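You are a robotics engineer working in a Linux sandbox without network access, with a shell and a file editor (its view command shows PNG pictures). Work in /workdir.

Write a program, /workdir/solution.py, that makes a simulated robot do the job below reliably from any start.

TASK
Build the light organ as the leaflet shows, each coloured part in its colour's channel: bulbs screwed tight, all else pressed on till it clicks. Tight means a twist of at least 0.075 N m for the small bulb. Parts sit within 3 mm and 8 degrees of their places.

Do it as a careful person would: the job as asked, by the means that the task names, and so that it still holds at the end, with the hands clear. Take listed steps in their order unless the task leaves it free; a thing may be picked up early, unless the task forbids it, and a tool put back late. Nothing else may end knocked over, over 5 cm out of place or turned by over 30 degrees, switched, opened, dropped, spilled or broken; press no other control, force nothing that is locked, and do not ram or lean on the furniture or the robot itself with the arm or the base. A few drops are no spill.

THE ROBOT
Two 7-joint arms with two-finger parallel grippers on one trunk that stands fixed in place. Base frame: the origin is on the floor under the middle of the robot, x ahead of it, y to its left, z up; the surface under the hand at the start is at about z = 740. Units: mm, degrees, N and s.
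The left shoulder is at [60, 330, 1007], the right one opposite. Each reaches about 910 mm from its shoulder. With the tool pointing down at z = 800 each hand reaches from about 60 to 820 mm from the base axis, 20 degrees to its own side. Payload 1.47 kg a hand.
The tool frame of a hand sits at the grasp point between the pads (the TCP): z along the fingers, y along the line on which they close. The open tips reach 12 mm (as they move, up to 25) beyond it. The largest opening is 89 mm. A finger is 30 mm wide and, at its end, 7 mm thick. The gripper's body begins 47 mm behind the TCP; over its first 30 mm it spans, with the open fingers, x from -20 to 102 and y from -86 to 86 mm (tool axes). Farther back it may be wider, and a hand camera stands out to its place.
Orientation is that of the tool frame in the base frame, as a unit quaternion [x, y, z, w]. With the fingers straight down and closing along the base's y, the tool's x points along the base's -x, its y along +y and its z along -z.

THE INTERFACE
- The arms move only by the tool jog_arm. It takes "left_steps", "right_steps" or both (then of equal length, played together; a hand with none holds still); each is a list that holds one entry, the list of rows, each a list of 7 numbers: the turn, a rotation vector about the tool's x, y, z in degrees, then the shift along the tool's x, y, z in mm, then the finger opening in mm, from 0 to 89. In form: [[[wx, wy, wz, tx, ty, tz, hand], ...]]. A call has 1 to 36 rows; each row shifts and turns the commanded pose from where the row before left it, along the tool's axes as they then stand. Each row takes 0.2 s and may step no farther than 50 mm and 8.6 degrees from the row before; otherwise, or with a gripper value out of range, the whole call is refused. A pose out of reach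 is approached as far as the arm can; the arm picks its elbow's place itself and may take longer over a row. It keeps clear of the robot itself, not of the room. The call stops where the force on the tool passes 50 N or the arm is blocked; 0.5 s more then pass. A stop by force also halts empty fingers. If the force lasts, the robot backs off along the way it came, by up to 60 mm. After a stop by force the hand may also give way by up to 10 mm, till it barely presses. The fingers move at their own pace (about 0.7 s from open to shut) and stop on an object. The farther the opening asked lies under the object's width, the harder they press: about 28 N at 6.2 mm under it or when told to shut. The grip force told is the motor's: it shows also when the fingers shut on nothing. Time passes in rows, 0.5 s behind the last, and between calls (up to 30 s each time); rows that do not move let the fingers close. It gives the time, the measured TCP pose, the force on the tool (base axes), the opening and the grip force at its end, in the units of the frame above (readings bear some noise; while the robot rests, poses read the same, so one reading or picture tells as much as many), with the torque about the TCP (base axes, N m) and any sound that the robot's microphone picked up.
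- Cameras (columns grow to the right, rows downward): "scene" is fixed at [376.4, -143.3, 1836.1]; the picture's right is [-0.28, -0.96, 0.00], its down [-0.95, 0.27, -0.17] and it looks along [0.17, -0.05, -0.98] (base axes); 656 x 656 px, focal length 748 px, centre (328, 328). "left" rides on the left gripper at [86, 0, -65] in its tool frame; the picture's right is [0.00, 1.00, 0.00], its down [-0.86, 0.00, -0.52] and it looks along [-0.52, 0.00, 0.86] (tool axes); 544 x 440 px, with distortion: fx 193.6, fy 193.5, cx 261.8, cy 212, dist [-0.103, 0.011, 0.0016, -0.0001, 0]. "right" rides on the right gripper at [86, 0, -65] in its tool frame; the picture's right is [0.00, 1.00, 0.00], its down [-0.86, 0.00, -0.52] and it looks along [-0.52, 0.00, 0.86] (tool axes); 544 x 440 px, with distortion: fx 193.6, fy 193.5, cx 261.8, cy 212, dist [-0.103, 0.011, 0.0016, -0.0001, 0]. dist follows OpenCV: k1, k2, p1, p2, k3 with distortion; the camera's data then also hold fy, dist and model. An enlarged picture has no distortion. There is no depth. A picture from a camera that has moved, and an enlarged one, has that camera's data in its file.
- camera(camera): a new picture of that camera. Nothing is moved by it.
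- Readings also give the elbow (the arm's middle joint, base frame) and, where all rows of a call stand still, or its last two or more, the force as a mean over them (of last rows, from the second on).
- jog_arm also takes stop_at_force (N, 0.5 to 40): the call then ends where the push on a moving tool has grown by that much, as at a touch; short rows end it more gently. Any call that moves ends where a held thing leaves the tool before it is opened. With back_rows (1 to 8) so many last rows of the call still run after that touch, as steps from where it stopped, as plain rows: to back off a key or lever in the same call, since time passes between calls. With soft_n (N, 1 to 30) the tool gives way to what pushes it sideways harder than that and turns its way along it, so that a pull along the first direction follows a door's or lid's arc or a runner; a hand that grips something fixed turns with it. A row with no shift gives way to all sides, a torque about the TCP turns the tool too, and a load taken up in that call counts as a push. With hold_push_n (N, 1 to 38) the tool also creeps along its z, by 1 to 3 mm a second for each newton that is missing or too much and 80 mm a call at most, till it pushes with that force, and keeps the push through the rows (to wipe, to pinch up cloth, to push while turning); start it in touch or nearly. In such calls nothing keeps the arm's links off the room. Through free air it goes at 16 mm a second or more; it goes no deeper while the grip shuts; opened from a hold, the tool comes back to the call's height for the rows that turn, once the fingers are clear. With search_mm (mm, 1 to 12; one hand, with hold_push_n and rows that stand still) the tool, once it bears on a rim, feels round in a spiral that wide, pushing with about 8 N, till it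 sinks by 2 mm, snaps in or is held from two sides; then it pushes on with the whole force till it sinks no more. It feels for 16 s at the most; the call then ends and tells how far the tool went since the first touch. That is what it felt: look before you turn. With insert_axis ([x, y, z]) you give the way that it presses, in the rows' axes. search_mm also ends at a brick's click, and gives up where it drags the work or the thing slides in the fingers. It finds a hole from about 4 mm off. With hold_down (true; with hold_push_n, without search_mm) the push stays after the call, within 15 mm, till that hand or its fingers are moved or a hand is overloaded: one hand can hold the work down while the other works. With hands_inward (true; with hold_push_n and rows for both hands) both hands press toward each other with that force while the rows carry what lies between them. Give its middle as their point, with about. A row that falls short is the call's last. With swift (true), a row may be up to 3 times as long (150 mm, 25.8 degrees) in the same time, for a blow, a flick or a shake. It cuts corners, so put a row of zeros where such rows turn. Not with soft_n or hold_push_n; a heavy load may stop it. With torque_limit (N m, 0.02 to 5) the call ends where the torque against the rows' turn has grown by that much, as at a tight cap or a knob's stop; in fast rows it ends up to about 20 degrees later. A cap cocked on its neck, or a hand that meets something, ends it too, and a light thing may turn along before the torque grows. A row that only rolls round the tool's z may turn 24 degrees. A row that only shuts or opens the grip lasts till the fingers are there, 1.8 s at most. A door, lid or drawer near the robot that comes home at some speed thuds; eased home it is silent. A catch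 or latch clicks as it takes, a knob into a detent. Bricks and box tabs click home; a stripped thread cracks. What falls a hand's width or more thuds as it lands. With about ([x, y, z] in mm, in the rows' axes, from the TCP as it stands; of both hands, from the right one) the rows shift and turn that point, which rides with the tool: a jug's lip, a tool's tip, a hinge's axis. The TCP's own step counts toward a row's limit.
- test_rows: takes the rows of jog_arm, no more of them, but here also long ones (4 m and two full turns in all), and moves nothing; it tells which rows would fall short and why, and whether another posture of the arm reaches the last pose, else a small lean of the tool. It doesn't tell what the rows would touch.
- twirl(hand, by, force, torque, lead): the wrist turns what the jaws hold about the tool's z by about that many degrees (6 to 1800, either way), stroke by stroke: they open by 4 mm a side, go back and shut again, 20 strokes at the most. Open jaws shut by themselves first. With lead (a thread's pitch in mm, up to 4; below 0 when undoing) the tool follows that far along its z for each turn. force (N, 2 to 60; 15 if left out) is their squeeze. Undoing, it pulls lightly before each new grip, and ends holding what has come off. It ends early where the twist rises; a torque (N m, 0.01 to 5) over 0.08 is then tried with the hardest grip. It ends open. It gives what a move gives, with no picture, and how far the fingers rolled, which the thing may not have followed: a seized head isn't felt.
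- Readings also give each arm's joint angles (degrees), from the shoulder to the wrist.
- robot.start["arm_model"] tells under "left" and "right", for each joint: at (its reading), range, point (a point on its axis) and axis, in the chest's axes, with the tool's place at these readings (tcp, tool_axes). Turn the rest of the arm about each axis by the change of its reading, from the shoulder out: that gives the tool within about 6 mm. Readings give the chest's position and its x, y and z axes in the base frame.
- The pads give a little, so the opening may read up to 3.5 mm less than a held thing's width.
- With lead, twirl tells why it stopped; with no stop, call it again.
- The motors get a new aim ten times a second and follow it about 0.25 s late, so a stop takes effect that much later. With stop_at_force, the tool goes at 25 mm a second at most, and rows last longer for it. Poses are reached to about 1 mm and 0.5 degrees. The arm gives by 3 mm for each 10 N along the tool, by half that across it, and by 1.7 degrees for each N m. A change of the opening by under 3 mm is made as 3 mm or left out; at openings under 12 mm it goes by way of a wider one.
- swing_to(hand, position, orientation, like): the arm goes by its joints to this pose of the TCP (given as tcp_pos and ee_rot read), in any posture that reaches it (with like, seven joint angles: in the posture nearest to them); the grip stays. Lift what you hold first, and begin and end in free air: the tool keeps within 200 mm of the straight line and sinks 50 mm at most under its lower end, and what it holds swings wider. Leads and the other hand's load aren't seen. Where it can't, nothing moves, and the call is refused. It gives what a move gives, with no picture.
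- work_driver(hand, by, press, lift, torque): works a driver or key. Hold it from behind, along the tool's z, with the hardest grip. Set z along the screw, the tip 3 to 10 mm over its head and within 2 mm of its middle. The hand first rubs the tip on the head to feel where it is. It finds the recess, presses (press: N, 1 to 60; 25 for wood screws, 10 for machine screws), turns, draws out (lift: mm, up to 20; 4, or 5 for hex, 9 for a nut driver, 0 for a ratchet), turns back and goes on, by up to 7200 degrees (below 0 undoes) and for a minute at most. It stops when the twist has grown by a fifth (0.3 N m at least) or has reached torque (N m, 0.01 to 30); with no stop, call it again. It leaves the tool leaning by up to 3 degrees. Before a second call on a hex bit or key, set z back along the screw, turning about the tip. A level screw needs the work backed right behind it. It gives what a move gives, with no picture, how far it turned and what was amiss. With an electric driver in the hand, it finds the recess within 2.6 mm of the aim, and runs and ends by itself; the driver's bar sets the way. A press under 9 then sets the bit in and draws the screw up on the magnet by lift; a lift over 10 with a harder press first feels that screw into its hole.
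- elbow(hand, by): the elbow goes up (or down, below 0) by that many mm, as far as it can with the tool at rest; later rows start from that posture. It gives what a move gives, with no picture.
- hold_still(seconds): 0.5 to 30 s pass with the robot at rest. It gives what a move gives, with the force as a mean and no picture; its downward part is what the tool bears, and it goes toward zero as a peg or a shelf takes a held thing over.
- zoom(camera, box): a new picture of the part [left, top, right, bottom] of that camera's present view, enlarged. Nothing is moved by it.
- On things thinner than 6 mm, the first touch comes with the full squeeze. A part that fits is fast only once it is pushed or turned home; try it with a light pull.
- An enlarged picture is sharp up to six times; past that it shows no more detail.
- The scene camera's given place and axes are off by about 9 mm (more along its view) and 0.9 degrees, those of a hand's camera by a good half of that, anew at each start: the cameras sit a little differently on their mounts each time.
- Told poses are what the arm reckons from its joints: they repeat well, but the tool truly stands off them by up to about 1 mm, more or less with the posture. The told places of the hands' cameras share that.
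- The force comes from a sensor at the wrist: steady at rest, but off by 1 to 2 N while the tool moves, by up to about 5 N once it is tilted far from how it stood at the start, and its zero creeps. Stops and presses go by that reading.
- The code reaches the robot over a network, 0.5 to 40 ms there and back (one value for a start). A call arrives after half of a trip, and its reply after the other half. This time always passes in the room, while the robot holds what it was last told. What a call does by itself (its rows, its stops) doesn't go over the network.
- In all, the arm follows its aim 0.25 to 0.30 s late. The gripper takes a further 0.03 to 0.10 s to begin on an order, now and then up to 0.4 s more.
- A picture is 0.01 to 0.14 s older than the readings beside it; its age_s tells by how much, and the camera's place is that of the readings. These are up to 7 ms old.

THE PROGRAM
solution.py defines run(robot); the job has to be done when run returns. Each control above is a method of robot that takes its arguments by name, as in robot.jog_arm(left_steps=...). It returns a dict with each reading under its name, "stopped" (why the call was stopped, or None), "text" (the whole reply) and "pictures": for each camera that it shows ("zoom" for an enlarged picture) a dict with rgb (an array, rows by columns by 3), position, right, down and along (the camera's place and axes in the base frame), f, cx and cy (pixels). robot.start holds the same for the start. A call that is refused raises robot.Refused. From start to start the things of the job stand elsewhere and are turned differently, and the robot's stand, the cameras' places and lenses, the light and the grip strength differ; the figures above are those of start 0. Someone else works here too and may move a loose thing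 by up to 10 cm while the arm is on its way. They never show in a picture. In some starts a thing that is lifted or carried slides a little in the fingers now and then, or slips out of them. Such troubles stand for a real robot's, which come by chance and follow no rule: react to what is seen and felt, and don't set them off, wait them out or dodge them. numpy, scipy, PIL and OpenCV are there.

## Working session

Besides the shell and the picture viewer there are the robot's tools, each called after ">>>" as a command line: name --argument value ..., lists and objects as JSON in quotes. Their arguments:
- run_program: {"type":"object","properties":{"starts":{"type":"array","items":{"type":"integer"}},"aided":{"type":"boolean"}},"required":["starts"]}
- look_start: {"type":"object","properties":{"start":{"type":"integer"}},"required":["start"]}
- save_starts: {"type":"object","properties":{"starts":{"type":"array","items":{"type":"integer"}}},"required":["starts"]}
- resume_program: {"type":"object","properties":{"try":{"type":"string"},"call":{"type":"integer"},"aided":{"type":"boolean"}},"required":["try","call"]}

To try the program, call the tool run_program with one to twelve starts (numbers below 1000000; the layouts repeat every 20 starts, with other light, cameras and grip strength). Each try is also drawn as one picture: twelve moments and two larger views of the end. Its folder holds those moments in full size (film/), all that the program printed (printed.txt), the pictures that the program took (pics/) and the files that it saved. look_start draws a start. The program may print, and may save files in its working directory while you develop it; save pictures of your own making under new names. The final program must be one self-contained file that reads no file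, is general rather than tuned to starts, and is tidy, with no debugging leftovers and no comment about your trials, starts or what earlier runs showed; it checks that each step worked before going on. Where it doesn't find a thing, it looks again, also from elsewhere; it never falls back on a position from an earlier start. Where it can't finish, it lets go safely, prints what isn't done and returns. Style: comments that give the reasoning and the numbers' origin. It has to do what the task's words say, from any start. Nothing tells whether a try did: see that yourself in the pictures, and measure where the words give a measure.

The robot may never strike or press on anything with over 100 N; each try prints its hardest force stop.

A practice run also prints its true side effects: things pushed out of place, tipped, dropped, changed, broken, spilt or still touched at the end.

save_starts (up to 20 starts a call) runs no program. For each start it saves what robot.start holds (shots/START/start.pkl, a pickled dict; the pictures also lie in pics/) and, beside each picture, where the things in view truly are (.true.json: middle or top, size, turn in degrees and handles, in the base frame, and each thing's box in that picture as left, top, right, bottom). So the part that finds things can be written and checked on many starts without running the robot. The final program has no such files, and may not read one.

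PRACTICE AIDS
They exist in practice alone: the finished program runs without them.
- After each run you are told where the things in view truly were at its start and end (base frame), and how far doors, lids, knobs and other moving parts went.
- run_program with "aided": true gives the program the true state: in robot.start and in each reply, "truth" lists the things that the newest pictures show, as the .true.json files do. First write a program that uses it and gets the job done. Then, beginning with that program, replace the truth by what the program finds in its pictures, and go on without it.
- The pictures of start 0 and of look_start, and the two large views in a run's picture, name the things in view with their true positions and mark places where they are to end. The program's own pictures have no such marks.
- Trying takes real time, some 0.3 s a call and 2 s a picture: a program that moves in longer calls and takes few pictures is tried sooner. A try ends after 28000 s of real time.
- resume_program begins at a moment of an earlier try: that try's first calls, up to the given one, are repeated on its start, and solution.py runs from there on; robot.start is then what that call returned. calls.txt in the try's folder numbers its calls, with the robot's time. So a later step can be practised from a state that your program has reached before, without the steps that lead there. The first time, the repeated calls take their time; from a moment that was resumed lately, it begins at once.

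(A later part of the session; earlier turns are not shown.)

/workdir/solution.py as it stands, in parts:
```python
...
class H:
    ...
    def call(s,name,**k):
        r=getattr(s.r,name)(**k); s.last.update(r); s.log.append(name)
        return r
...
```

View /workdir/tmp/a.png

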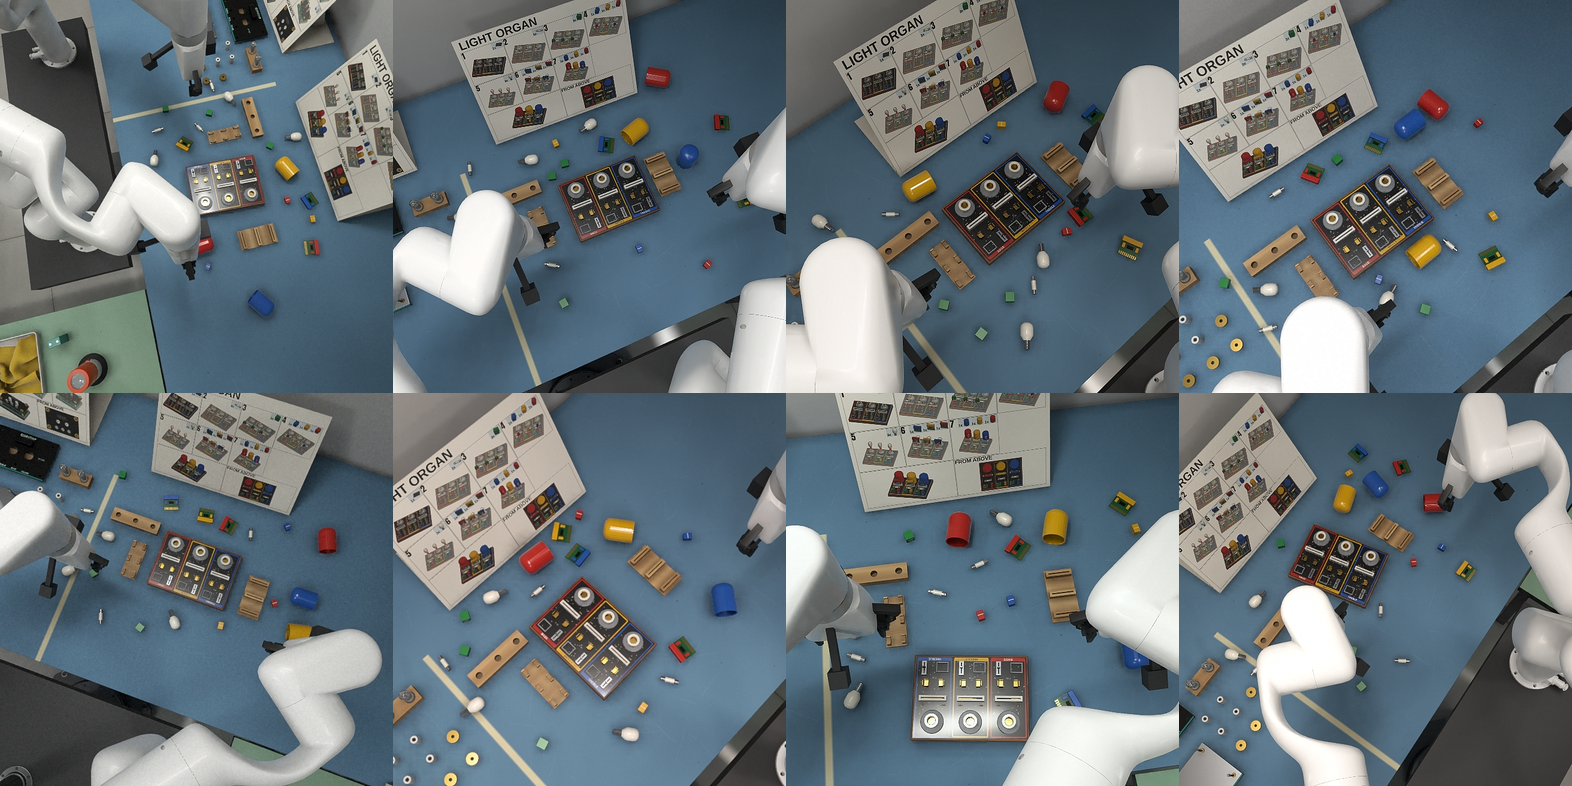

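```bash
mkdir -p /workdir/src; cd /workdir; cat > src/10_geometry.py <<'E'
import cv2
import numpy as np
from scipy.optimize import least_squares
from scipy.spatial.transform import Rotation

# --------------------------------------------------------------------------
# Geometry. A pose is a 4 x 4 matrix; lengths are mm and angles degrees.
# --------------------------------------------------------------------------

EX, EY, EZ = np.eye(3)
TABLE = 740.0  # height of the bench, from the robot's description


def rot(vector):
    return Rotation.from_rotvec(vector, degrees=True).as_matrix()


def rotvec(matrix):
    return Rotation.from_matrix(matrix).as_rotvec(degrees=True)


def pose(place=(0, 0, 0), turn=None):
    out = np.eye(4)
    out[:3, 3] = place
    if turn is not None:
        out[:3, :3] = turn
    return out


def nudge(six):
    """A small pose from a shift and a rotation vector."""
    return pose(six[:3], rot(six[3:6]))


def inv(t):
    return pose(-t[:3, :3].T @ t[:3, 3], t[:3, :3].T)


def apply(t, points):
    return np.asarray(points, float) @ t[:3, :3].T + t[:3, 3]


def shifted(t, by):
    """The pose moved along the base's axes."""
    return pose(t[:3, 3] + by, t[:3, :3])


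def backed(t, by):
    """A tool pose drawn back along its fingers."""
    return shifted(t, -by * t[:3, 2])


def at_height(t, z):
    return shifted(t, (z - t[2, 3]) * EZ)


def unit(v):
    return np.asarray(v, float) / np.linalg.norm(v)


def wrap(angle):
    return (angle + 180.0) % 360.0 - 180.0


def heading(v):
    return np.degrees(np.arctan2(v[1], v[0]))


def level(angle):
    return np.array([np.cos(np.radians(angle)), np.sin(np.radians(angle)), 0.0])


def angle_between(a, b):
    return np.degrees(np.arccos(np.clip(unit(a) @ unit(b), -1, 1)))


def turn_onto(a, b):
    """The shortest rotation that takes direction a to direction b."""
    axis = np.cross(a, b)
    if np.linalg.norm(axis) < 1e-9:
        return np.eye(3)
    return rot(unit(axis) * angle_between(a, b))


def tool_turn(yaw, pitch=0.0, roll=0.0):
    """Fingers down with the camera towards yaw; pitch lifts the camera's side."""
    return rot(yaw * EZ) @ np.diag([1.0, -1.0, -1.0]) @ rot(roll * EX) @ rot(pitch * EY)


def yaw_and_lean(turn):
    """Splits a tool's orientation into a yaw and the lean that follows it."""
    lean = turn_onto(-EZ, turn[:, 2])
    return heading(lean.T @ turn[:, 0]), rotvec(lean)


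def box_corners(size, centre=(0, 0, 0)):
    signs = np.array([[x, y, z] for x in (-1, 1) for y in (-1, 1) for z in (-1, 1)])
    return signs * np.asarray(size) / 2 + centre


class Setback(Exception):
    """A step did not work; the caller looks again and tries anew."""


E
cat > src/20_arms.py <<'E'
# --------------------------------------------------------------------------
# The arms
# --------------------------------------------------------------------------

CAMERA_AT = np.array([86.0, 0.0, -65.0])  # hand camera in the tool frame
CAMERA_ALONG = unit([-0.5175, 0.0, 0.8557])
FINGER_HALF = 15.0  # half the width of a finger
WIDE = 89.0
ROW_MM, ROW_DEG, MAX_ROWS = 45.0, 8.3, 36  # just inside the limits of jog_arm


def tip_reach(gap):
    """How far the tips stand beyond the TCP; felt on the bench at each opening."""
    return float(np.interp(gap, [0, 15, 30, 50, 70, 89], [24.3, 25.0, 24.8, 22.6, 18.7, 12.3]))


class Arm:
    """One arm: its kinematics, its readings and the pose it was last told."""

    def __init__(self, robot, name):
        self.robot, self.name = robot, name
        model = robot.start["arm_model"][name]
        chest = np.array(robot.start["chest position"])
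        self.zero = np.array(model["at"])
        self.range = np.array(model["range"])
        self.points = np.array(model["point"]) + chest
        self.axes = np.array([unit(a) for a in model["axis"]])
        self.tool = pose(model["tcp"] + chest, rot(rotvec(np.array(model["tool_axes"]).T)))
        self.shoulder = self.points[0]
        self.hand = -1 if name == "left" else 1  # the left arm is the mirror image
        self.read(robot.start)
        self.told, self.opening = self.pose, min(WIDE, self.gap)

    def read(self, reply):
        key = self.name + "_"
        self.pose = pose(reply[key + "tcp_pos"], Rotation.from_quat(reply[key + "ee_rot"]).as_matrix())
        self.gap = reply[key + "finger_gap"]
        self.squeeze = reply[key + "grip_force"]
        self.force = np.array(reply[key + "wrist_force"])
        self.torque = np.array(reply[key + "ft_torque"])
        self.joints = np.array(reply[key + "joint angles"])
        return reply

    def forward(self, joints):
        """The tool's pose, and a point on each joint's axis with that axis."""
        turns = rot(self.axes * (joints - self.zero)[:, None])
        t, points, axes = np.eye(4), [], []
        for point, axis, turn in zip(self.points, self.axes, turns):
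            points.append(apply(t, point))
            axes.append(t[:3, :3] @ axis)
            t = t @ pose(point - turn @ point, turn)
        return t @ self.tool, np.array(points), np.array(axes)

    def azimuth(self, t):
        return heading(backed(t, 250)[:3, 3] - self.shoulder)  # the wrist is 250 mm back

    def roll(self, t):
        """Yaw of the hand against the arm's plane; the last joint follows it."""
        return wrap(yaw_and_lean(t[:3, :3])[0] - self.azimuth(t))

    def posture(self, t):
        """Joint angles for this pose with the elbow up, or None where there are none."""
        if np.linalg.norm(backed(t, 247)[:3, 3] - self.shoulder) > 730:
            return None
        q = np.array([self.hand * self.azimuth(t), 10, 0, 100, 0, 70, -self.hand * self.roll(t)])
        free = [0, 1, 3, 4, 5, 6]
        low, high = self.range[:, 0] + 5, self.range[:, 1] - 5
        low[3] = 38  # the elbow is straight at 23 degrees; stay clear of that
        for _ in range(30):
            tool, points, axes = self.forward(q)
            error = np.r_[(t[:3, 3] - tool[:3, 3]) / 300, np.radians(rotvec(t[:3, :3] @ tool[:3, :3].T))]
            if np.linalg.norm(error) < 3e-3:
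                return q
            jac = np.vstack([np.cross(axes, tool[:3, 3] - points).T / 300, axes.T])[:, free]
            step = np.degrees(jac.T @ np.linalg.solve(jac @ jac.T + 2e-4 * np.eye(6), error))
            q[free] += step * min(1.0, 25 / abs(step).max())
            q = np.clip(q, low, high)
        return None

    def line(self, start, end, mm=ROW_MM, deg=ROW_DEG, roll=None):
        """Poses along a straight line. Given the wrist's present roll, the hand
        yaws the way round that keeps the last joint inside its range."""
        yaw0, lean0 = yaw_and_lean(start[:3, :3])
        yaw1, lean1 = yaw_and_lean(end[:3, :3])
        swing = wrap(yaw1 - yaw0)
        if roll is not None:
            wanted = self.roll(end) - roll + wrap(self.azimuth(end) - self.azimuth(start))
            swing = wanted + wrap(swing - wanted)
        way = end[:3, 3] - start[:3, 3]
        turn = np.hypot(swing, 1.2 * np.linalg.norm(lean1 - lean0))
        n = max(1, int(np.ceil(max(np.linalg.norm(way) / mm, turn / deg))))
        while True:
            poses = [pose(start[:3, 3] + s * way, rot(lean0 + s * (lean1 - lean0)) @ tool_turn(yaw0 + s * swing))
                     for s in np.arange(n + 1) / n]
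            if all(np.linalg.norm(rotvec(a[:3, :3].T @ b[:3, :3])) <= ROW_DEG + 0.2
                   for a, b in zip(poses, poses[1:])):
                return poses[1:]
            n += 1

    def route(self, *stops):
        """Poses through several stops, minding the range of the last joint."""
        guess = -self.hand * self.joints[6]
        roll = guess + wrap(self.roll(self.told) - guess)
        poses = [self.told]
        for stop in stops:
            if np.allclose(stop[:3, :3], poses[-1][:3, :3], atol=0.05) and \
                    np.linalg.norm(stop[:2, 3] - poses[-1][:2, 3]) < 60:
                poses += self.line(poses[-1], stop)
            else:
                poses += self.line(poses[-1], stop, roll=roll)
                roll = self.roll(stop)
        return poses[1:]

    def rows(self, poses):
        rows, last = [], self.told
        for t in poses:
            step = inv(last) @ t
            rows.append([*map(float, rotvec(step[:3, :3])), *map(float, step[:3, 3]), float(self.opening)])
            last = t
        return rows

    def jog(self, poses, **options):
        """Plays the poses as rows and returns the reply of the last call."""
        for i in range(0, len(poses), MAX_ROWS):
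            chunk = poses[i:i + MAX_ROWS]
            reply = self.read(self.robot.jog_arm(**{self.name + "_steps": [self.rows(chunk)]}, **options))
            self.told = chunk[-1]
            if reply["stopped"] or "hold_push_n" in options:
                self.told = self.pose  # the robot's own aim is now where the tool is
                break
        return reply

    def move(self, *stops, opening=None, settle=0):
        """Moves through free air."""
        if opening is not None:
            self.opening = float(np.clip(opening, 0, WIDE))
        reply = self.jog(self.route(*stops) + [stops[-1]] * settle)
        off = inv(stops[-1]) @ self.pose
        if reply["stopped"] or np.linalg.norm(off[:3, 3]) > 5 or np.linalg.norm(rotvec(off[:3, :3])) > 3:
            self.told = self.pose
            raise Setback(f"the {self.name} arm fell short: {reply['stopped']}")

    def feel(self, end, force, mm=5.0):
        """Moves till the tool is pushed with that force; tells whether it was."""
        return bool(self.jog(self.line(self.told, end, mm), stop_at_force=force)["stopped"])

    def fingers(self, opening):
        self.opening = float(np.clip(opening, 0, WIDE))
        return self.jog([self.told] * 3)

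    def swing(self, t):
        """Goes by the joints, which also brings the elbow back up."""
        like = self.posture(t)
        if like is None:
            raise Setback(f"the {self.name} arm has no posture for that pose")
        try:
            reply = self.read(self.robot.swing_to(
                hand=self.name, position=t[:3, 3].tolist(), like=like.tolist(),
                orientation=Rotation.from_matrix(t[:3, :3]).as_quat().tolist()))
        except self.robot.Refused as why:
            raise Setback(f"the {self.name} arm cannot swing there: {why}") from why
        self.told = self.pose if reply["stopped"] else t


def viewing_pose(target, turn, distance):
    """The tool pose whose camera has the target straight ahead at that distance."""
    return pose(target - turn @ (CAMERA_AT + distance * CAMERA_ALONG), turn)


E
cat > src/30_views.py <<'E'
# --------------------------------------------------------------------------
# Pictures
# --------------------------------------------------------------------------

BENCH_RGB = np.array([78.0, 105.0, 126.0])  # the bench's blue, the white balance of every picture


def camera_frame(picture):
    axes = np.column_stack([picture["right"], picture["down"], picture["along"]])
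    return pose(picture["position"], rot(rotvec(axes)))


def bench_colour(rgb):
    """Median colour of the pixels of the bench's hue, or None if there are few."""
    hsv = cv2.cvtColor(rgb[::3, ::3].copy(), cv2.COLOR_RGB2HSV_FULL).astype(float)
    bench = (abs(hsv[..., 0] * 360 / 256 - 204) < 12) & (abs(hsv[..., 1] - 100) < 45) & (hsv[..., 2] > 45)
    return np.median(rgb[::3, ::3][bench], axis=0) if bench.mean() > 0.15 else None


class View:
    """An enlarged picture (these have no distortion) and the place of its camera."""

    def __init__(self, picture, camera, tool=None):
        self.camera, self.tool = camera, tool
        self.told = camera_frame(picture)
        self.f, self.middle = picture["f"], np.array([picture["cx"], picture["cy"]]) - 0.5
        self.size = np.array(picture["rgb"].shape[1::-1])
        bench = bench_colour(picture["rgb"])
        gain = camera.gain if bench is None else BENCH_RGB / bench
        self.rgb = picture["rgb"].astype(np.float32) * gain.astype(np.float32)

    @property
    def frame(self):
        return self.told @ self.camera.error

    def project(self, points, frame=None):
        frame = self.frame if frame is None else frame
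        v = (points - frame[:3, 3]) @ frame[:3, :3]
        return self.middle + self.f * v[..., :2] / np.maximum(v[..., 2:], 1.0)

    def on_plane(self, pixels, z):
        """Where the pixels' rays meet the level plane at that height."""
        frame, flat = self.frame, (np.asarray(pixels, float) - self.middle) / self.f
        rays = np.concatenate([flat, np.ones_like(flat[..., :1])], -1) @ frame[:3, :3].T
        return frame[:3, 3] + rays * (z - frame[2, 3]) / rays[..., 2:]

    def mm_per_pixel(self, points):
        return np.linalg.norm(points - self.frame[:3, 3], axis=-1) / self.f

    def shows(self, pixels, margin=1):
        return ((pixels >= margin) & (pixels <= self.size - 1 - margin)).all(-1)


def sample(image, pixels):
    pixels = pixels.astype(np.float32)
    return cv2.remap(image, pixels[..., 0], pixels[..., 1], cv2.INTER_LINEAR, borderMode=cv2.BORDER_REPLICATE)


class Camera:
    """The scene camera, or the camera on an arm, with the error of its told place."""

    def __init__(self, robot, name, arm=None):
        self.robot, self.name, self.arm = robot, name, arm
        picture = robot.start["pictures"][name]
        self.lens = {key: picture[key] for key in ("f", "cx", "cy")}
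        self.dist = np.array(picture.get("dist", np.zeros(5)), float)
        self.size = np.array(picture["rgb"].shape[1::-1])
        self.mount = camera_frame(picture) if arm is None else inv(arm.pose) @ camera_frame(picture)
        self.error = np.eye(4)
        bench = bench_colour(picture["rgb"])
        self.gain = np.ones(3) if bench is None else BENCH_RGB / bench

    def pixels(self, points):
        """Where the points fall in the plain, distorted picture."""
        frame = (self.mount if self.arm is None else self.arm.pose @ self.mount) @ self.error
        v = apply(inv(frame), points)
        flat = np.clip(v[:, :2] / np.maximum(v[:, 2:], 1.0), -1.6, 1.6)
        r2 = (flat ** 2).sum(1, keepdims=True)
        return [self.lens["cx"], self.lens["cy"]] + self.lens["f"] * flat * (1 + r2 * (self.dist[0] + r2 * self.dist[1]))

    def look(self, centre, radius):
        """An enlarged picture of the ball of that radius round the centre."""
        spokes = np.vstack([np.eye(3), -np.eye(3), box_corners([2 / np.sqrt(3)] * 3)])
        pixels = self.pixels(np.asarray(centre) + radius * spokes)
        half = np.maximum((pixels.max(0) - pixels.min(0)).max() / 2, self.size[0] / 12)  # sharp up to six times
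        half = np.minimum(half, self.size / 2)
        middle = np.clip((pixels.max(0) + pixels.min(0)) / 2, half, self.size - half)
        return self.zoom([*(middle - half), *(middle + half)])

    def zoom(self, box):
        reply = self.robot.zoom(camera=self.name, box=[float(b) for b in box])
        picture = reply["pictures"]["zoom"]
        # The camera's place is told with more digits than the tool's.
        tool = None if self.arm is None else camera_frame(picture) @ inv(self.mount)
        return View(picture, self, tool)


class Grid:
    """A level raster over the bench: rows run along x and columns along y."""

    def __init__(self, low, high, step):
        self.low, self.step = np.array(low, float), step
        self.shape = tuple(np.ceil((np.array(high) - self.low) / step).astype(int))

    def points(self, z):
        i, j = np.indices(self.shape)
        return np.stack([self.low[0] + i * self.step, self.low[1] + j * self.step, np.full(self.shape, z)], -1)

    def cells(self, points):
        """(column, row) of points, as OpenCV takes them."""
        return ((np.asarray(points)[..., :2] - self.low) / self.step)[..., ::-1]

    def place(self, cell):
        return self.low + np.asarray(cell, float)[..., ::-1] * self.step

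    def fill(self, image, points, value):
        hull = cv2.convexHull(np.round(self.cells(points)).astype(np.int32))
        cv2.fillConvexPoly(image, hull, value)
        return image

    def mosaic(self, views, z):
        """The views laid flat on the plane at z, and which view each cell is from (-1: none)."""
        points = self.points(z)
        rgb = np.zeros(self.shape + (3,), np.float32) + BENCH_RGB.astype(np.float32)
        best, source = np.zeros(self.shape), np.full(self.shape, -1)
        for k, view in enumerate(views):
            pixels = view.project(points)
            inside = np.minimum(pixels, view.size - 1 - pixels).min(-1)
            better = inside > best
            blur = max(0.3, 0.4 * self.step / view.mm_per_pixel(points[better].mean(0))) if better.any() else 1
            rgb[better] = sample(cv2.GaussianBlur(view.rgb, (0, 0), blur), pixels)[better]
            best[better], source[better] = inside[better], k
        return rgb, source


E
cat > src/40_board.py <<'E'
# --------------------------------------------------------------------------
# The light organ's base. Its frame lies in the middle of the board's top,
# with x from the red to the blue channel and y towards the lamp sockets.
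# All of its measures are taken from enlarged pictures.
# --------------------------------------------------------------------------

COLOURS = ("red", "yellow", "blue")
PITCH = 72.0  # from channel to channel
BOARD_TOP = 22.0  # over the bench
BOARD_SIZE = (224.0, 164.0)
LINE_X, LINE_Y, LINE_WIDTH = 32.84, 74.9, 2.4  # the printed outline of a channel
BAND_Y, BAND_WIDTH = -72.9, 7.4  # the broad band with the channel's name


def outline_marks():
    """Points on the printed outlines: place, normal, width of the line, channel."""
    marks = []
    for k in range(3):
        x = (k - 1) * PITCH
        marks += [(x + side * LINE_X, y, 0, 1, 0, 0, LINE_WIDTH, k) for side in (-1, 1) for y in range(-64, 70, 4)]
        marks += [(x + u, LINE_Y, 0, 0, 1, 0, LINE_WIDTH, k) for u in range(-28, 29, 3)]
        marks += [(x + side * u, BAND_Y, 0, 0, 1, 0, BAND_WIDTH, k) for side in (-1, 1) for u in (19, 22, 25, 28)]
    marks = np.array(marks, float)
    return marks[:, :3], marks[:, 3:6], marks[:, 6], marks[:, 7].astype(int)


MARKS, MARK_NORMALS, MARK_WIDTHS, MARK_CHANNELS = outline_marks()


def inks(rgb):
    """How red, yellow and blue each pixel is; glare adds white and leaves these alone."""
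    r, g, b = np.moveaxis(rgb, -1, 0)
    return np.stack([r - 1.5 * g + 0.5 * b, np.minimum(r, g) - b, b - 1.5 * g + 0.5 * r], -1)


def board_pose(x):
    return pose(x[:3], rot(x[3] * EZ))


def spot_board(views, low, high):
    """Rough pose of the base, by matching its three outlines at every turn."""
    grid = Grid(np.array(low) - 140, np.array(high) + 140, 2.5)
    ink = np.clip(inks(grid.mosaic(views, TABLE + BOARD_TOP)[0]), 0, 60)
    ink = np.clip(ink - cv2.medianBlur(ink, 5), 0, None)  # thin lines only, not the coloured parts
    ink = cv2.GaussianBlur(ink, (0, 0), 1.0)
    stamp_grid, best = Grid((-140, -140), (141, 141), grid.step), (0.0, None)
    for yaw in range(0, 360, 3):
        stamp = np.zeros(stamp_grid.shape + (3,), np.float32)
        column, row = np.round(stamp_grid.cells(MARKS @ rot(yaw * EZ).T)).astype(int).T
        stamp[row, column, MARK_CHANNELS] = 1.0 / len(MARKS)
        _, score, _, corner = cv2.minMaxLoc(cv2.matchTemplate(ink, stamp, cv2.TM_CCORR))
        if score > best[0]:
            best = (score, board_pose([*(grid.place(corner) + 140), TABLE + BOARD_TOP, yaw]))
    return best[1]


def trace_outlines(view, board, reach, frame=None):
    """Finds each mark's line within reach of where it is expected. Gives the
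    marks that were found, their pixels, and the lines' normals in mm per pixel."""
    step = max(0.2, reach / 25)
    across = np.arange(-reach - 6, reach + 6.01, step)
    pixels = view.project(apply(board, MARKS[:, None] + across[:, None] * MARK_NORMALS[:, None]), frame)
    profile = sample(inks(view.rgb), pixels)[np.arange(len(MARKS)), :, MARK_CHANNELS]
    slope = np.gradient(cv2.GaussianBlur(profile, (0, 1), 0.5 / step), axis=1) / step
    found, offsets = [], []
    for i in np.flatnonzero(view.shows(pixels[:, abs(across) < 5]).all(1)):
        half = int(round(MARK_WIDTHS[i] / 2 / step))
        rise, fall = np.roll(slope[i], half), -np.roll(slope[i], -half)
        score = np.sqrt(np.clip(rise, 0, None) * np.clip(fall, 0, None)) * (abs(across) <= reach)
        j = score.argmax()
        if score[j] > 7 and score[j - 1] > 0 and score[j + 1] > 0:
            found.append(i)
            offsets.append(across[j] + step * peak_offset(*score[j - 1:j + 2]))
    found = np.array(found, int)
    points = MARKS[found] + np.array(offsets)[:, None] * MARK_NORMALS[found]
    pixels = view.project(apply(board, points), frame)
    along = view.project(apply(board, points + np.cross(MARK_NORMALS[found], EZ)), frame) - pixels
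    normals = along[:, ::-1] * [1, -1] / np.linalg.norm(along, axis=1, keepdims=True)
    return found, pixels, normals * view.mm_per_pixel(apply(board, points))[:, None]


def peak_offset(before, at, after):
    """The top of the parabola through three samples, counted from the middle one."""
    return 0.5 * (before - after) / np.minimum(before - 2 * at + after, -1e-9)


def outline_errors(view, board, trace, frame=None):
    found, pixels, normals = trace
    return ((view.project(apply(board, MARKS[found]), frame) - pixels) * normals).sum(1)


def robust(errors, scale):
    """Errors reshaped so that least squares gives far-off ones little weight."""
    return np.sign(errors) * np.sqrt(np.log1p((errors / scale) ** 2))


def fit_board(view, board, reaches=(6.0, 2.5, 1.2)):
    """The base's pose from one view, and the share of its marks that agree with it."""
    x = np.r_[board[:3, 3], heading(board[:3, 0])]
    height, share = x[2], 0.0
    for reach in reaches:
        trace = trace_outlines(view, board_pose(x), reach)
        if len(trace[0]) < 25:
            return board, 0.0
        x = least_squares(lambda x: np.r_[robust(outline_errors(view, board_pose(x), trace), reach / 6),
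                                          (x[2] - height) / 1.0], x).x
        in_view = view.shows(view.project(apply(board_pose(x), MARKS)), 10).sum()
        share = (abs(outline_errors(view, board_pose(x), trace)) < 0.4).sum() / max(in_view, 40)
    return board_pose(x), share


def fit_camera(view, board, reaches=(8.0, 3.0, 1.2)):
    """The error of the camera's place that makes one view agree with the base's pose."""
    spread = np.array([6, 6, 9, 0.6, 0.6, 0.6])  # as told for the scene camera
    x = np.r_[view.camera.error[:3, 3], rotvec(view.camera.error[:3, :3])]
    for reach in reaches:
        trace = trace_outlines(view, board, reach, view.told @ nudge(x))
        x = least_squares(lambda x: np.r_[robust(outline_errors(view, board, trace, view.told @ nudge(x)), reach / 8),
                                          x / spread], x).x
    return nudge(x), trace


def calibrate(views, boards):
    """Finds the errors of the hand cameras' places and the base's true pose from
    views of the base from all sides. boards holds the base as each view shows it.

    Every view may also be off by the arm's own reckoning (up to 1 mm), so each
    gets a small pose of its own in the fit."""
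    cameras = list({view.camera.name: view.camera for view in views}.values())
    traces = [trace_outlines(view, board, 2.5) for view, board in zip(views, boards)]
    owner = [cameras.index(view.camera) for view in views]
    first = 4 + 6 * len(cameras)
    spread = np.r_[[1e3, 1e3, 1.5, 1e3], np.tile([4, 4, 4, 0.5, 0.5, 0.5], len(cameras)),
                   np.tile([0.35, 0.35, 0.35, 0.06, 0.06, 0.06], len(views))]
    prior = np.zeros(len(spread))
    prior[:4] = *boards[0][:2, 3], TABLE + BOARD_TOP, heading(boards[0][:3, 0])

    def frame(x, k):
        return views[k].told @ nudge(x[4 + 6 * owner[k]:]) @ nudge(x[first + 6 * k:])

    def errors(x, scale):
        return np.concatenate([robust(outline_errors(view, board_pose(x), trace, frame(x, k)), scale)
                               for k, (view, trace) in enumerate(zip(views, traces))] + [(x - prior) / spread])

    x = prior
    for scale in (5.0, 0.6, 0.2):
        x = least_squares(errors, x, args=(scale,), x_scale=np.minimum(spread, 2), max_nfev=15).x
        if scale < 1:
            traces = [trace_outlines(view, board_pose(x), 1.2, frame(x, k)) for k, view in enumerate(views)]
    for k, camera in enumerate(cameras):
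        camera.error = nudge(x[4 + 6 * k:])
    return board_pose(x)


E
cat > build.py <<'E'
import sys,glob
src=''.join(open(f).read() for f in sorted(glob.glob('/workdir/src/*.py')))
open('/workdir/tmp/core.py','w').write(src)
for x in sys.argv[1:]: src+='\n\n'+open(x).read()
open('/workdir/solution.py','w').write(src.rstrip()+'\n')
compile(src,'solution.py','exec')
E
mkdir -p exp; cat > exp/collect.py <<'E'
import pickle,time
class Rec:
    def __init__(s,robot): s.r=robot; s.start=robot.start; s.Refused=robot.Refused; s.pics=[]; s.tag=''
    def __getattr__(s,n):
        def f(**k):
            r=getattr(s.r,n)(**k)
            if n=='zoom': s.pics.append((s.tag,k['camera'],r['pictures']['zoom']))
            return r
        return f
def run(robot):
    robot=Rec(robot)
    L,R=Arm(robot,'left'),Arm(robot,'right')
    sc,cl,cr=Camera(robot,'scene'),Camera(robot,'left',L),Camera(robot,'right',R)
    R.swing(pose([120,-660,960],tool_turn(-80))); L.swing(pose([230,620,960],tool_turn(60)))
    robot.tag='tile'; tiles=[]
    for i in range(3):
        for j in range(3): tiles.append(sc.zoom([i*212,j*212,i*212+232,j*212+232]))
    t=time.process_time(); b=spot_board(tiles,(280,-600),(760,50)); print('spot',b[:3,3],heading(b[:3,0]),time.process_time()-t)
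    robot.tag='sboard'; v=sc.look(b[:3,3],150); b,sh=fit_board(v,b); print('scene fit',b[:3,3],heading(b[:3,0]),sh)
    views=[];boards=[]
    robot.tag='cal'
    az=heading(b[:3,3]-R.shoulder)
    for roll,pitch,d in ((-150,12,300),(-75,0,260),(0,25,340),(75,0,260),(150,12,300)):
        for back in (0,10,20,30):
            t=viewing_pose(b[:3,3],rot(-back*level(az+90))@tool_turn(az+roll,pitch),d)
            if R.posture(t) is not None: break
        R.swing(t); v=cr.look(b[:3,3],130)
        if not views: b=spot_board([v],b[:2,3]-50,b[:2,3]+50)
        bb,sh=fit_board(v,b,(14,6,2.5,1.2)); print('R',back,bb[:3,3].round(1),round(heading(bb[:3,0]),2),round(sh,2),R.joints)
        views.append(v);boards.append(bb)
    R.swing(pose([120,-660,960],tool_turn(-80)))
    az=heading(b[:3,3]-L.shoulder)
    for roll,pitch,d in ((-150,31,330),(-60,31,300),(0,31,400),(60,31,300),(150,31,330)):
        for back in (0,10,20,30,40,50):
            t=viewing_pose(b[:3,3],rot(-back*level(az+90))@tool_turn(az+roll,pitch),d)
            if L.posture(t) is not None: break
        try: L.swing(t)
        except Setback as e: print(e); continue
        v=cl.look(b[:3,3],130)
        bb,sh=fit_board(v,b,(14,6,2.5,1.2)); print('L',back,bb[:3,3].round(1),round(heading(bb[:3,0]),2),round(sh,2),L.joints)
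        views.append(v);boards.append(bb)
    t=time.process_time(); b=calibrate(views,boards); print('cal',b[:3,3].round(2),heading(b[:3,0]),time.process_time()-t)
    for c in (cl,cr): print(c.name,c.error[:3,3].round(2),rotvec(c.error[:3,:3]).round(2))
    robot.tag='fingers'
    L.swing(pose([330,130,900],tool_turn(150))); R.swing(pose([330,-600,900],tool_turn(150)))
    for a,c in ((L,cl),(R,cr)):
        for g in (60,0):
            a.fingers(g); c.zoom([172,200,352,346])
    pickle.dump(robot.pics,open('pics.pkl','wb'))
    print('.'*1500)
E
python3 build.py exp/collect.py
```

```text
(no output)
```

>>> run_program --starts '[0,3,14]'

```text
start 0: the program crashed; ended at 41 s after 33 calls; force stops 0; side effects: none; picture: runs/006_start0/film.png
truly, at the start (base frame, mm): light organ base middle [400.0, -249.0, 761.0], turned -162.0 degrees; red filter card middle [398.0, -439.0, 745.0], turned -60.0 degrees; cartridge fuse middle [765.0, -236.0, 745.0], turned 71.0 degrees; lamp relay middle [461.0, -52.0, 748.0], turned 87.0 degrees; red fader cap middle [791.0, -313.0, 747.0], turned -89.0 degrees; small bulb middle [690.0, -128.0, 753.0], turned -99.0 degrees; red lamp dome middle [617.0, -291.0, 765.0], turned -44.0 degrees; yellow filter card middle [704.0, -197.0, 745.0], turned 173.0 degrees; cartridge fuse middle [533.0, 45.0, 745.0], turned -134.0 degrees; lamp relay middle [768.0, 53.0, 748.0], turned 80.0 degrees; yellow fader cap middle [476.0, -493.0, 747.0], turned 161.0 degrees; small bulb middle [741.0, -34.0, 753.0], turned -108.0 degrees; yellow lamp dome middle [761.0, -404.0, 765.0], turned -56.0 degrees; blue filter card middle [704.0, -272.0, 745.0], turned 36.0 degrees; cartridge fuse middle [595.0, 6.0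, 745.0], turned -84.0 degrees; lamp relay middle [385.0, 81.0, 748.0], turned -157.0 degrees
truly, at the end (base frame, mm): light organ base middle [400.0, -249.0, 761.0], turned -162.0 degrees; red filter card middle [398.0, -439.0, 745.0], turned -60.0 degrees; cartridge fuse middle [765.0, -236.0, 745.0], turned 71.0 degrees; lamp relay middle [461.0, -52.0, 748.0], turned 87.0 degrees; red fader cap middle [791.0, -313.0, 747.0], turned -89.0 degrees; small bulb middle [690.0, -128.0, 753.0], turned -99.0 degrees; red lamp dome middle [617.0, -291.0, 765.0], turned -44.0 degrees; yellow filter card middle [704.0, -197.0, 745.0], turned 173.0 degrees; cartridge fuse middle [533.0, 45.0, 745.0], turned -134.0 degrees; lamp relay middle [768.0, 53.0, 748.0], turned 80.0 degrees; yellow fader cap middle [476.0, -493.0, 747.0], turned 161.0 degrees; small bulb middle [741.0, -34.0, 753.0], turned -108.0 degrees; yellow lamp dome middle [761.0, -404.0, 765.0], turned -56.0 degrees; blue filter card middle [704.0, -272.0, 745.0], turned 36.0 degrees; cartridge fuse middle [595.0, 6.0, 745.0], turned -84.0 degrees; lamp relay middle [385.0, 81.0, 748.0], turned -157.0 degrees
spot [ 382.5 -267.5  762. ] -162.0 1.378540018
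scene fit [ 380.97588755 -263.68289705  777.93022613] -162.58625324936904 1.0
R 0 [ 394.5 -255.   771.8] -161.72 0.96 [ 13.4 -24.    0.  136.7  -5.8  78.2 153.1]
R 0 [ 403.4 -256.3  770.3] -161.84 0.77 [ 5.300e+00 -1.730e+01  0.000e+00  1.427e+02 -1.000e-01  5.490e+01
  6.860e+01]
R 0 [ 402.4 -246.9  773. ] -161.73 0.98 [ 12.8 -49.7   0.2 159.   -0.4  45.8   1.4]
R 0 [ 397.2 -241.6  770. ] -161.79 0.77 [ 20.6 -17.2  -0.5 142.8  -0.3  54.3 -66.3]
R 0 [ 391.6 -249.2  771.4] -161.69 0.9 [  12.6  -19.4   -1.4  135.5    5.8   74.6 -152.4]
L 20 [ 401.9 -256.8  768.8] -161.59 0.94 [  50.3   44.8    4.8   48.2   10.7   96.  -158.2]
L 0 [ 408.1 -245.7  765.7] -161.65 0.99 [ 46.9  29.6   1.6  83.6  33.1  60.9 -86.4]
L 0 [ 400.9 -239.6  765.5] -161.36 0.88 [ 6.140e+01  8.800e+00 -1.600e+00  1.028e+02  0.000e+00  3.750e+01
  1.000e-01]
L 0 [ 393.  -242.8  765.8] -161.55 0.87 [ 72.   29.7  -0.5  83.6 -34.   60.8  87.3]
L 20 [ 392.4 -254.4  766.5] -161.76 0.81 [ 67.8  44.6  -1.2  48.4 -13.   96.  159.3]
cal [ 399.06 -249.36  762.39] -162.56445380521558 1.7356816599999996
left [ 4.77 -3.96  3.22] [0.49 0.25 1.01]
right [ 0.84  1.36 11.18] [-0.35  0.14  0.86]
Traceback (most recent call last):
  File "solution.py", line 609, in run
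    L.swing(pose([330,130,900],tool_turn(150))); R.swing(pose([330,-600,900],tool_turn(150)))
    ~~~~~~~^^^^^^^^^^^^^^^^^^^^^^^^^^^^^^^^^^^^
  File "solution.py", line 259, in swing
    raise Setback(f"the {self.name} arm has no posture for that pose")
<run_path>.Setback: the left arm has no posture for that pose

start 3: the program crashed; ended at 39 s after 33 calls; force stops 0; side effects: none; picture: runs/006_start3/film.png
truly, at the start (base frame, mm): light organ base middle [578.0, -240.0, 761.0], turned -90.0 degrees; red filter card middle [740.0, -299.0, 745.0], turned -118.0 degrees; cartridge fuse middle [709.0, -229.0, 745.0], turned 139.0 degrees; lamp relay middle [487.0, 91.0, 748.0], turned -28.0 degrees; red fader cap middle [870.0, -506.0, 747.0], turned 43.0 degrees; small bulb middle [392.0, -190.0, 753.0], turned -114.0 degrees; red lamp dome middle [703.0, -423.0, 765.0], turned -101.0 degrees; yellow filter card middle [682.0, -510.0, 745.0], turned 109.0 degrees; cartridge fuse middle [567.0, 57.0, 745.0], turned 10.0 degrees; lamp relay middle [341.0, -143.0, 748.0], turned 67.0 degrees; yellow fader cap middle [774.0, -484.0, 747.0], turned -34.0 degrees; small bulb middle [424.0, -104.0, 753.0], turned 33.0 degrees; yellow lamp dome middle [582.0, -588.0, 765.0], turned 67.0 degrees; blue filter card middle [453.0, -440.0, 745.0], turned 124.0 degrees; cartridge fuse middle [453.0, -303.0, 745.0], turned -89.0 degrees; lamp relay middle [519.0, 2.0, 748.0], turned 90.0 degrees
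truly, at the end (base frame, mm): light organ base middle [578.0, -240.0, 761.0], turned -90.0 degrees; red filter card middle [740.0, -299.0, 745.0], turned -118.0 degrees; cartridge fuse middle [709.0, -229.0, 745.0], turned 139.0 degrees; lamp relay middle [487.0, 91.0, 748.0], turned -28.0 degrees; red fader cap middle [870.0, -506.0, 747.0], turned 43.0 degrees; small bulb middle [392.0, -190.0, 753.0], turned -114.0 degrees; red lamp dome middle [703.0, -423.0, 765.0], turned -101.0 degrees; yellow filter card middle [682.0, -510.0, 745.0], turned 109.0 degrees; cartridge fuse middle [567.0, 57.0, 745.0], turned 10.0 degrees; lamp relay middle [341.0, -143.0, 748.0], turned 67.0 degrees; yellow fader cap middle [774.0, -484.0, 747.0], turned -34.0 degrees; small bulb middle [424.0, -104.0, 753.0], turned 33.0 degrees; yellow lamp dome middle [582.0, -588.0, 765.0], turned 67.0 degrees; blue filter card middle [453.0, -440.0, 745.0], turned 124.0 degrees; cartridge fuse middle [453.0, -303.0, 745.0], turned -89.0 degrees; lamp relay middle [519.0, 2.0, 748.0], turned 90.0 degrees
spot [ 565. -240.  762.] -90.00000000000001 1.423507654
scene fit [ 563.74934847 -242.60619012  764.81272012] -89.38961358911284 0.8842105263157894
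R 0 [ 574.6 -244.6  756.7] -89.62 0.96 [  8.1  11.9   3.3 100.7  -6.6  78.1 153.6]
R 0 [ 579.4 -241.9  756.4] -89.61 0.88 [  1.4  14.5   3.4 106.7  -1.2  58.8  70.3]
R 0 [ 581.5 -237.6  758.4] -89.65 0.96 [  8.6 -10.8   0.7 131.5   0.6  34.1  -1. ]
R 0 [ 575.  -237.4  756.3] -89.73 0.87 [ 1.46e+01  1.44e+01 -1.00e-01  1.07e+02  0.00e+00  5.86e+01 -7.06e+01]
R 0 [ 572.  -240.8  756.7] -89.6 0.99 [   6.    13.3    2.6   99.4    5.3   78.  -153.1]
L 30 [ 569.  -234.6  764.1] -89.94 0.92 [  40.    49.7    3.6   43.4   12.2   86.3 -160.8]
L 10 [ 574.9 -245.3  769.8] -89.91 0.87 [ 37.3  36.9   0.9  76.5  39.4  52.6 -93.5]
L 0 [ 583.8 -245.8  769.1] -89.81 0.99 [48.9 28.9 -0.9 74.3  0.7 46.  -0.5]
L 10 [ 585.2 -237.1  770.5] -89.65 0.98 [ 59.   36.9  -0.2  76.5 -39.9  52.8  94.1]
L 30 [ 575.2 -230.1  765.2] -89.77 0.85 [ 56.3  49.4  -2.2  44.1 -13.6  86.  161.4]
cal [ 577.46 -239.84  762.16] -90.07816098884634 1.7091785299999995
left [0.4  3.63 7.24] [-0.72 -0.12  0.21]
right [ 2.27  3.35 -3.31] [-0.42 -0.07  0.43]
Traceback (most recent call last):
  File "solution.py", line 609, in run
    L.swing(pose([330,130,900],tool_turn(150))); R.swing(pose([330,-600,900],tool_turn(150)))
    ~~~~~~~^^^^^^^^^^^^^^^^^^^^^^^^^^^^^^^^^^^^
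  File "solution.py", line 259, in swing
    raise Setback(f"the {self.name} arm has no posture for that pose")
<run_path>.Setback: the left arm has no posture for that pose

start 14: the program crashed; ended at 41 s after 33 calls; force stops 0; side effects: none; picture: runs/006_start14/film.png
truly, at the start (base frame, mm): light organ base middle [578.0, -340.0, 761.0], turned -90.0 degrees; red filter card middle [455.0, -461.0, 745.0], turned 175.0 degrees; cartridge fuse middle [404.0, -273.0, 745.0], turned 142.0 degrees; lamp relay middle [493.0, -104.0, 748.0], turned 127.0 degrees; red fader cap middle [445.0, -407.0, 747.0], turned -30.0 degrees; small bulb middle [337.0, -191.0, 753.0], turned 138.0 degrees; red lamp dome middle [706.0, -618.0, 765.0], turned 118.0 degrees; yellow filter card middle [331.0, -487.0, 745.0], turned 24.0 degrees; cartridge fuse middle [726.0, -136.0, 745.0], turned -130.0 degrees; lamp relay middle [399.0, -125.0, 748.0], turned 13.0 degrees; yellow fader cap middle [740.0, -474.0, 747.0], turned 135.0 degrees; small bulb middle [798.0, -10.0, 753.0], turned -162.0 degrees; yellow lamp dome middle [731.0, -219.0, 765.0], turned -100.0 degrees; blue filter card middle [619.0, -666.0, 745.0], turned 95.0 degrees; cartridge fuse middle [513.0, -38.0, 745.0], turned -90.0 degrees; lamp relay middle [418.0, -218.0, 748.0], turned 51.0 degrees
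truly, at the end (base frame, mm): light organ base middle [578.0, -340.0, 761.0], turned -90.0 degrees; red filter card middle [455.0, -461.0, 745.0], turned 175.0 degrees; cartridge fuse middle [404.0, -273.0, 745.0], turned 142.0 degrees; lamp relay middle [493.0, -104.0, 748.0], turned 127.0 degrees; red fader cap middle [445.0, -407.0, 747.0], turned -30.0 degrees; small bulb middle [337.0, -191.0, 753.0], turned 138.0 degrees; red lamp dome middle [706.0, -618.0, 765.0], turned 118.0 degrees; yellow filter card middle [331.0, -487.0, 745.0], turned 24.0 degrees; cartridge fuse middle [726.0, -136.0, 745.0], turned -130.0 degrees; lamp relay middle [399.0, -125.0, 748.0], turned 13.0 degrees; yellow fader cap middle [740.0, -474.0, 747.0], turned 135.0 degrees; small bulb middle [798.0, -10.0, 753.0], turned -162.0 degrees; yellow lamp dome middle [731.0, -219.0, 765.0], turned -100.0 degrees; blue filter card middle [619.0, -666.0, 745.0], turned 95.0 degrees; cartridge fuse middle [513.0, -38.0, 745.0], turned -90.0 degrees; lamp relay middle [418.0, -218.0, 748.0], turned 51.0 degrees
spot [ 582.5 -340.   762. ] -90.00000000000001 1.628868684
scene fit [ 577.08119352 -336.7990575   775.0062221 ] -89.91202388188916 0.9578947368421052
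R 0 [ 578.4 -344.2  767.8] -90.38 0.95 [ -1.9  12.8   2.6  97.9  -6.4  80.  153.2]
R 0 [ 580.3 -344.1  768. ] -90.37 0.85 [ -8.8  15.4   2.5 105.5  -0.9  59.2  69.8]
R 0 [ 576.8 -340.1  767.9] -90.38 0.95 [ -1.2 -10.   -0.5 130.7   0.8  34.2  -1.8]
R 0 [ 575.8 -340.1  767.7] -90.22 0.82 [  1.1  15.2   2.6 105.9  -0.9  59.  -70.4]
R 0 [ 576.5 -343.9  767.6] -90.34 0.99 [  -3.    14.1    0.5   98.3    5.7   78.3 -153.4]
L 40 [ 577.  -333.7  769.6] -89.47 0.86 [  44.3   50.5    3.6   47.8   13.9   71.3 -164.4]
L 20 [ 573.  -335.8  769.6] -89.63 1.0 [  41.4   44.1    2.5   70.4   46.8   44.  -103. ]
L 10 [ 571.6 -340.4  771. ] -89.69 0.99 [51.6 30.7  0.8 79.3 -0.6 29.2  0.2]
L 20 [ 573.7 -342.5  771.8] -89.69 0.86 [ 62.3  44.1  -1.2  70.4 -47.8  44.4 103.3]
L 40 [ 577.1 -336.7  772.7] -89.62 0.75 [ 60.   50.4  -3.   47.9 -14.5  71.4 164.6]
cal [ 577.97 -342.15  760.2 ] -90.15191937078112 1.4450070840000002
left [-1.41 -0.37 11.66] [ 0.38 -0.41  0.51]
right [2.86 0.68 7.14] [ 0.53 -0.13 -0.22]
Traceback (most recent call last):
  File "solution.py", line 609, in run
    L.swing(pose([330,130,900],tool_turn(150))); R.swing(pose([330,-600,900],tool_turn(150)))
    ~~~~~~~^^^^^^^^^^^^^^^^^^^^^^^^^^^^^^^^^^^^
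  File "solution.py", line 259, in swing
    raise Setback(f"the {self.name} arm has no posture for that pose")
<run_path>.Setback: the left arm has no posture for that pose
```

```bash
cd /workdir; for d in $(ls -d runs/* | tail -3); do echo $d; cut -c1-150 $d/printed.txt | grep -v '^\.\.\.'; done
```

```text
runs/006_start0
spot [ 382.5 -267.5  762. ] -162.0 1.378540018
scene fit [ 380.97588755 -263.68289705  777.93022613] -162.58625324936904 1.0
R 0 [ 394.5 -255.   771.8] -161.72 0.96 [ 13.4 -24.    0.  136.7  -5.8  78.2 153.1]
R 0 [ 403.4 -256.3  770.3] -161.84 0.77 [ 5.300e+00 -1.730e+01  0.000e+00  1.427e+02 -1.000e-01  5.490e+01
  6.860e+01]
R 0 [ 402.4 -246.9  773. ] -161.73 0.98 [ 12.8 -49.7   0.2 159.   -0.4  45.8   1.4]
R 0 [ 397.2 -241.6  770. ] -161.79 0.77 [ 20.6 -17.2  -0.5 142.8  -0.3  54.3 -66.3]
R 0 [ 391.6 -249.2  771.4] -161.69 0.9 [  12.6  -19.4   -1.4  135.5    5.8   74.6 -152.4]
L 20 [ 401.9 -256.8  768.8] -161.59 0.94 [  50.3   44.8    4.8   48.2   10.7   96.  -158.2]
L 0 [ 408.1 -245.7  765.7] -161.65 0.99 [ 46.9  29.6   1.6  83.6  33.1  60.9 -86.4]
L 0 [ 400.9 -239.6  765.5] -161.36 0.88 [ 6.140e+01  8.800e+00 -1.600e+00  1.028e+02  0.000e+00  3.750e+01
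  1.000e-01]
L 0 [ 393.  -242.8  765.8] -161.55 0.87 [ 72.   29.7  -0.5  83.6 -34.   60.8  87.3]
L 20 [ 392.4 -254.4  766.5] -161.76 0.81 [ 67.8  44.6  -1.2  48.4 -13.   96.  159.3]
cal [ 399.06 -249.36  762.39] -162.56445380521558 1.7356816599999996
left [ 4.77 -3.96  3.22] [0.49 0.25 1.01]
right [ 0.84  1.36 11.18] [-0.35  0.14  0.86]
Traceback (most recent call last):
  File "solution.py", line 609, in run
    L.swing(pose([330,130,900],tool_turn(150))); R.swing(pose([330,-600,900],tool_turn(150)))
    ~~~~~~~^^^^^^^^^^^^^^^^^^^^^^^^^^^^^^^^^^^^
  File "solution.py", line 259, in swing
    raise Setback(f"the {self.name} arm has no posture for that pose")
<run_path>.Setback: the left arm has no posture for that pose
runs/006_start14
spot [ 582.5 -340.   762. ] -90.00000000000001 1.628868684
scene fit [ 577.08119352 -336.7990575   775.0062221 ] -89.91202388188916 0.9578947368421052
R 0 [ 578.4 -344.2  767.8] -90.38 0.95 [ -1.9  12.8   2.6  97.9  -6.4  80.  153.2]
R 0 [ 580.3 -344.1  768. ] -90.37 0.85 [ -8.8  15.4   2.5 105.5  -0.9  59.2  69.8]
R 0 [ 576.8 -340.1  767.9] -90.38 0.95 [ -1.2 -10.   -0.5 130.7   0.8  34.2  -1.8]
R 0 [ 575.8 -340.1  767.7] -90.22 0.82 [  1.1  15.2   2.6 105.9  -0.9  59.  -70.4]
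R 0 [ 576.5 -343.9  767.6] -90.34 0.99 [  -3.    14.1    0.5   98.3    5.7   78.3 -153.4]
L 40 [ 577.  -333.7  769.6] -89.47 0.86 [  44.3   50.5    3.6   47.8   13.9   71.3 -164.4]
L 20 [ 573.  -335.8  769.6] -89.63 1.0 [  41.4   44.1    2.5   70.4   46.8   44.  -103. ]
L 10 [ 571.6 -340.4  771. ] -89.69 0.99 [51.6 30.7  0.8 79.3 -0.6 29.2  0.2]
L 20 [ 573.7 -342.5  771.8] -89.69 0.86 [ 62.3  44.1  -1.2  70.4 -47.8  44.4 103.3]
L 40 [ 577.1 -336.7  772.7] -89.62 0.75 [ 60.   50.4  -3.   47.9 -14.5  71.4 164.6]
cal [ 577.97 -342.15  760.2 ] -90.15191937078112 1.4450070840000002
left [-1.41 -0.37 11.66] [ 0.38 -0.41  0.51]
right [2.86 0.68 7.14] [ 0.53 -0.13 -0.22]
Traceback (most recent call last):
  File "solution.py", line 609, in run
    L.swing(pose([330,130,900],tool_turn(150))); R.swing(pose([330,-600,900],tool_turn(150)))
    ~~~~~~~^^^^^^^^^^^^^^^^^^^^^^^^^^^^^^^^^^^^
  File "solution.py", line 259, in swing
    raise Setback(f"the {self.name} arm has no posture for that pose")
<run_path>.Setback: the left arm has no posture for that pose
runs/006_start3
spot [ 565. -240.  762.] -90.00000000000001 1.423507654
scene fit [ 563.74934847 -242.60619012  764.81272012] -89.38961358911284 0.8842105263157894
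R 0 [ 574.6 -244.6  756.7] -89.62 0.96 [  8.1  11.9   3.3 100.7  -6.6  78.1 153.6]
R 0 [ 579.4 -241.9  756.4] -89.61 0.88 [  1.4  14.5   3.4 106.7  -1.2  58.8  70.3]
R 0 [ 581.5 -237.6  758.4] -89.65 0.96 [  8.6 -10.8   0.7 131.5   0.6  34.1  -1. ]
R 0 [ 575.  -237.4  756.3] -89.73 0.87 [ 1.46e+01  1.44e+01 -1.00e-01  1.07e+02  0.00e+00  5.86e+01 -7.06e+01]
R 0 [ 572.  -240.8  756.7] -89.6 0.99 [   6.    13.3    2.6   99.4    5.3   78.  -153.1]
L 30 [ 569.  -234.6  764.1] -89.94 0.92 [  40.    49.7    3.6   43.4   12.2   86.3 -160.8]
L 10 [ 574.9 -245.3  769.8] -89.91 0.87 [ 37.3  36.9   0.9  76.5  39.4  52.6 -93.5]
L 0 [ 583.8 -245.8  769.1] -89.81 0.99 [48.9 28.9 -0.9 74.3  0.7 46.  -0.5]
L 10 [ 585.2 -237.1  770.5] -89.65 0.98 [ 59.   36.9  -0.2  76.5 -39.9  52.8  94.1]
L 30 [ 575.2 -230.1  765.2] -89.77 0.85 [ 56.3  49.4  -2.2  44.1 -13.6  86.  161.4]
cal [ 577.46 -239.84  762.16] -90.07816098884634 1.7091785299999995
left [0.4  3.63 7.24] [-0.72 -0.12  0.21]
right [ 2.27  3.35 -3.31] [-0.42 -0.07  0.43]
Traceback (most recent call last):
  File "solution.py", line 609, in run
    L.swing(pose([330,130,900],tool_turn(150))); R.swing(pose([330,-600,900],tool_turn(150)))
    ~~~~~~~^^^^^^^^^^^^^^^^^^^^^^^^^^^^^^^^^^^^
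  File "solution.py", line 259, in swing
    raise Setback(f"the {self.name} arm has no posture for that pose")
<run_path>.Setback: the left arm has no posture for that pose
```

```bash
cd /workdir; sed -i "s/L.swing(pose(\[330,130,900\],tool_turn(150))); R.swing(pose(\[330,-600,900\],tool_turn(150)))/L.swing(pose([400,250,900],tool_turn(-140))); R.swing(pose([330,-700,900],tool_turn(-90)))/; s/    print('.'\*1500)//; s/^def run(robot):/def run(robot):\n    import sys; sys.stdout=open('log.txt','w',1)/" exp/collect.py; sed -i "s/    pickle.dump(robot.pics,open('pics.pkl','wb'))/    pickle.dump((robot.pics,b,cl.error,cr.error),open('pics.pkl','wb'))/" exp/collect.py; python3 build.py exp/collect.py
```

```text
(no output)
```

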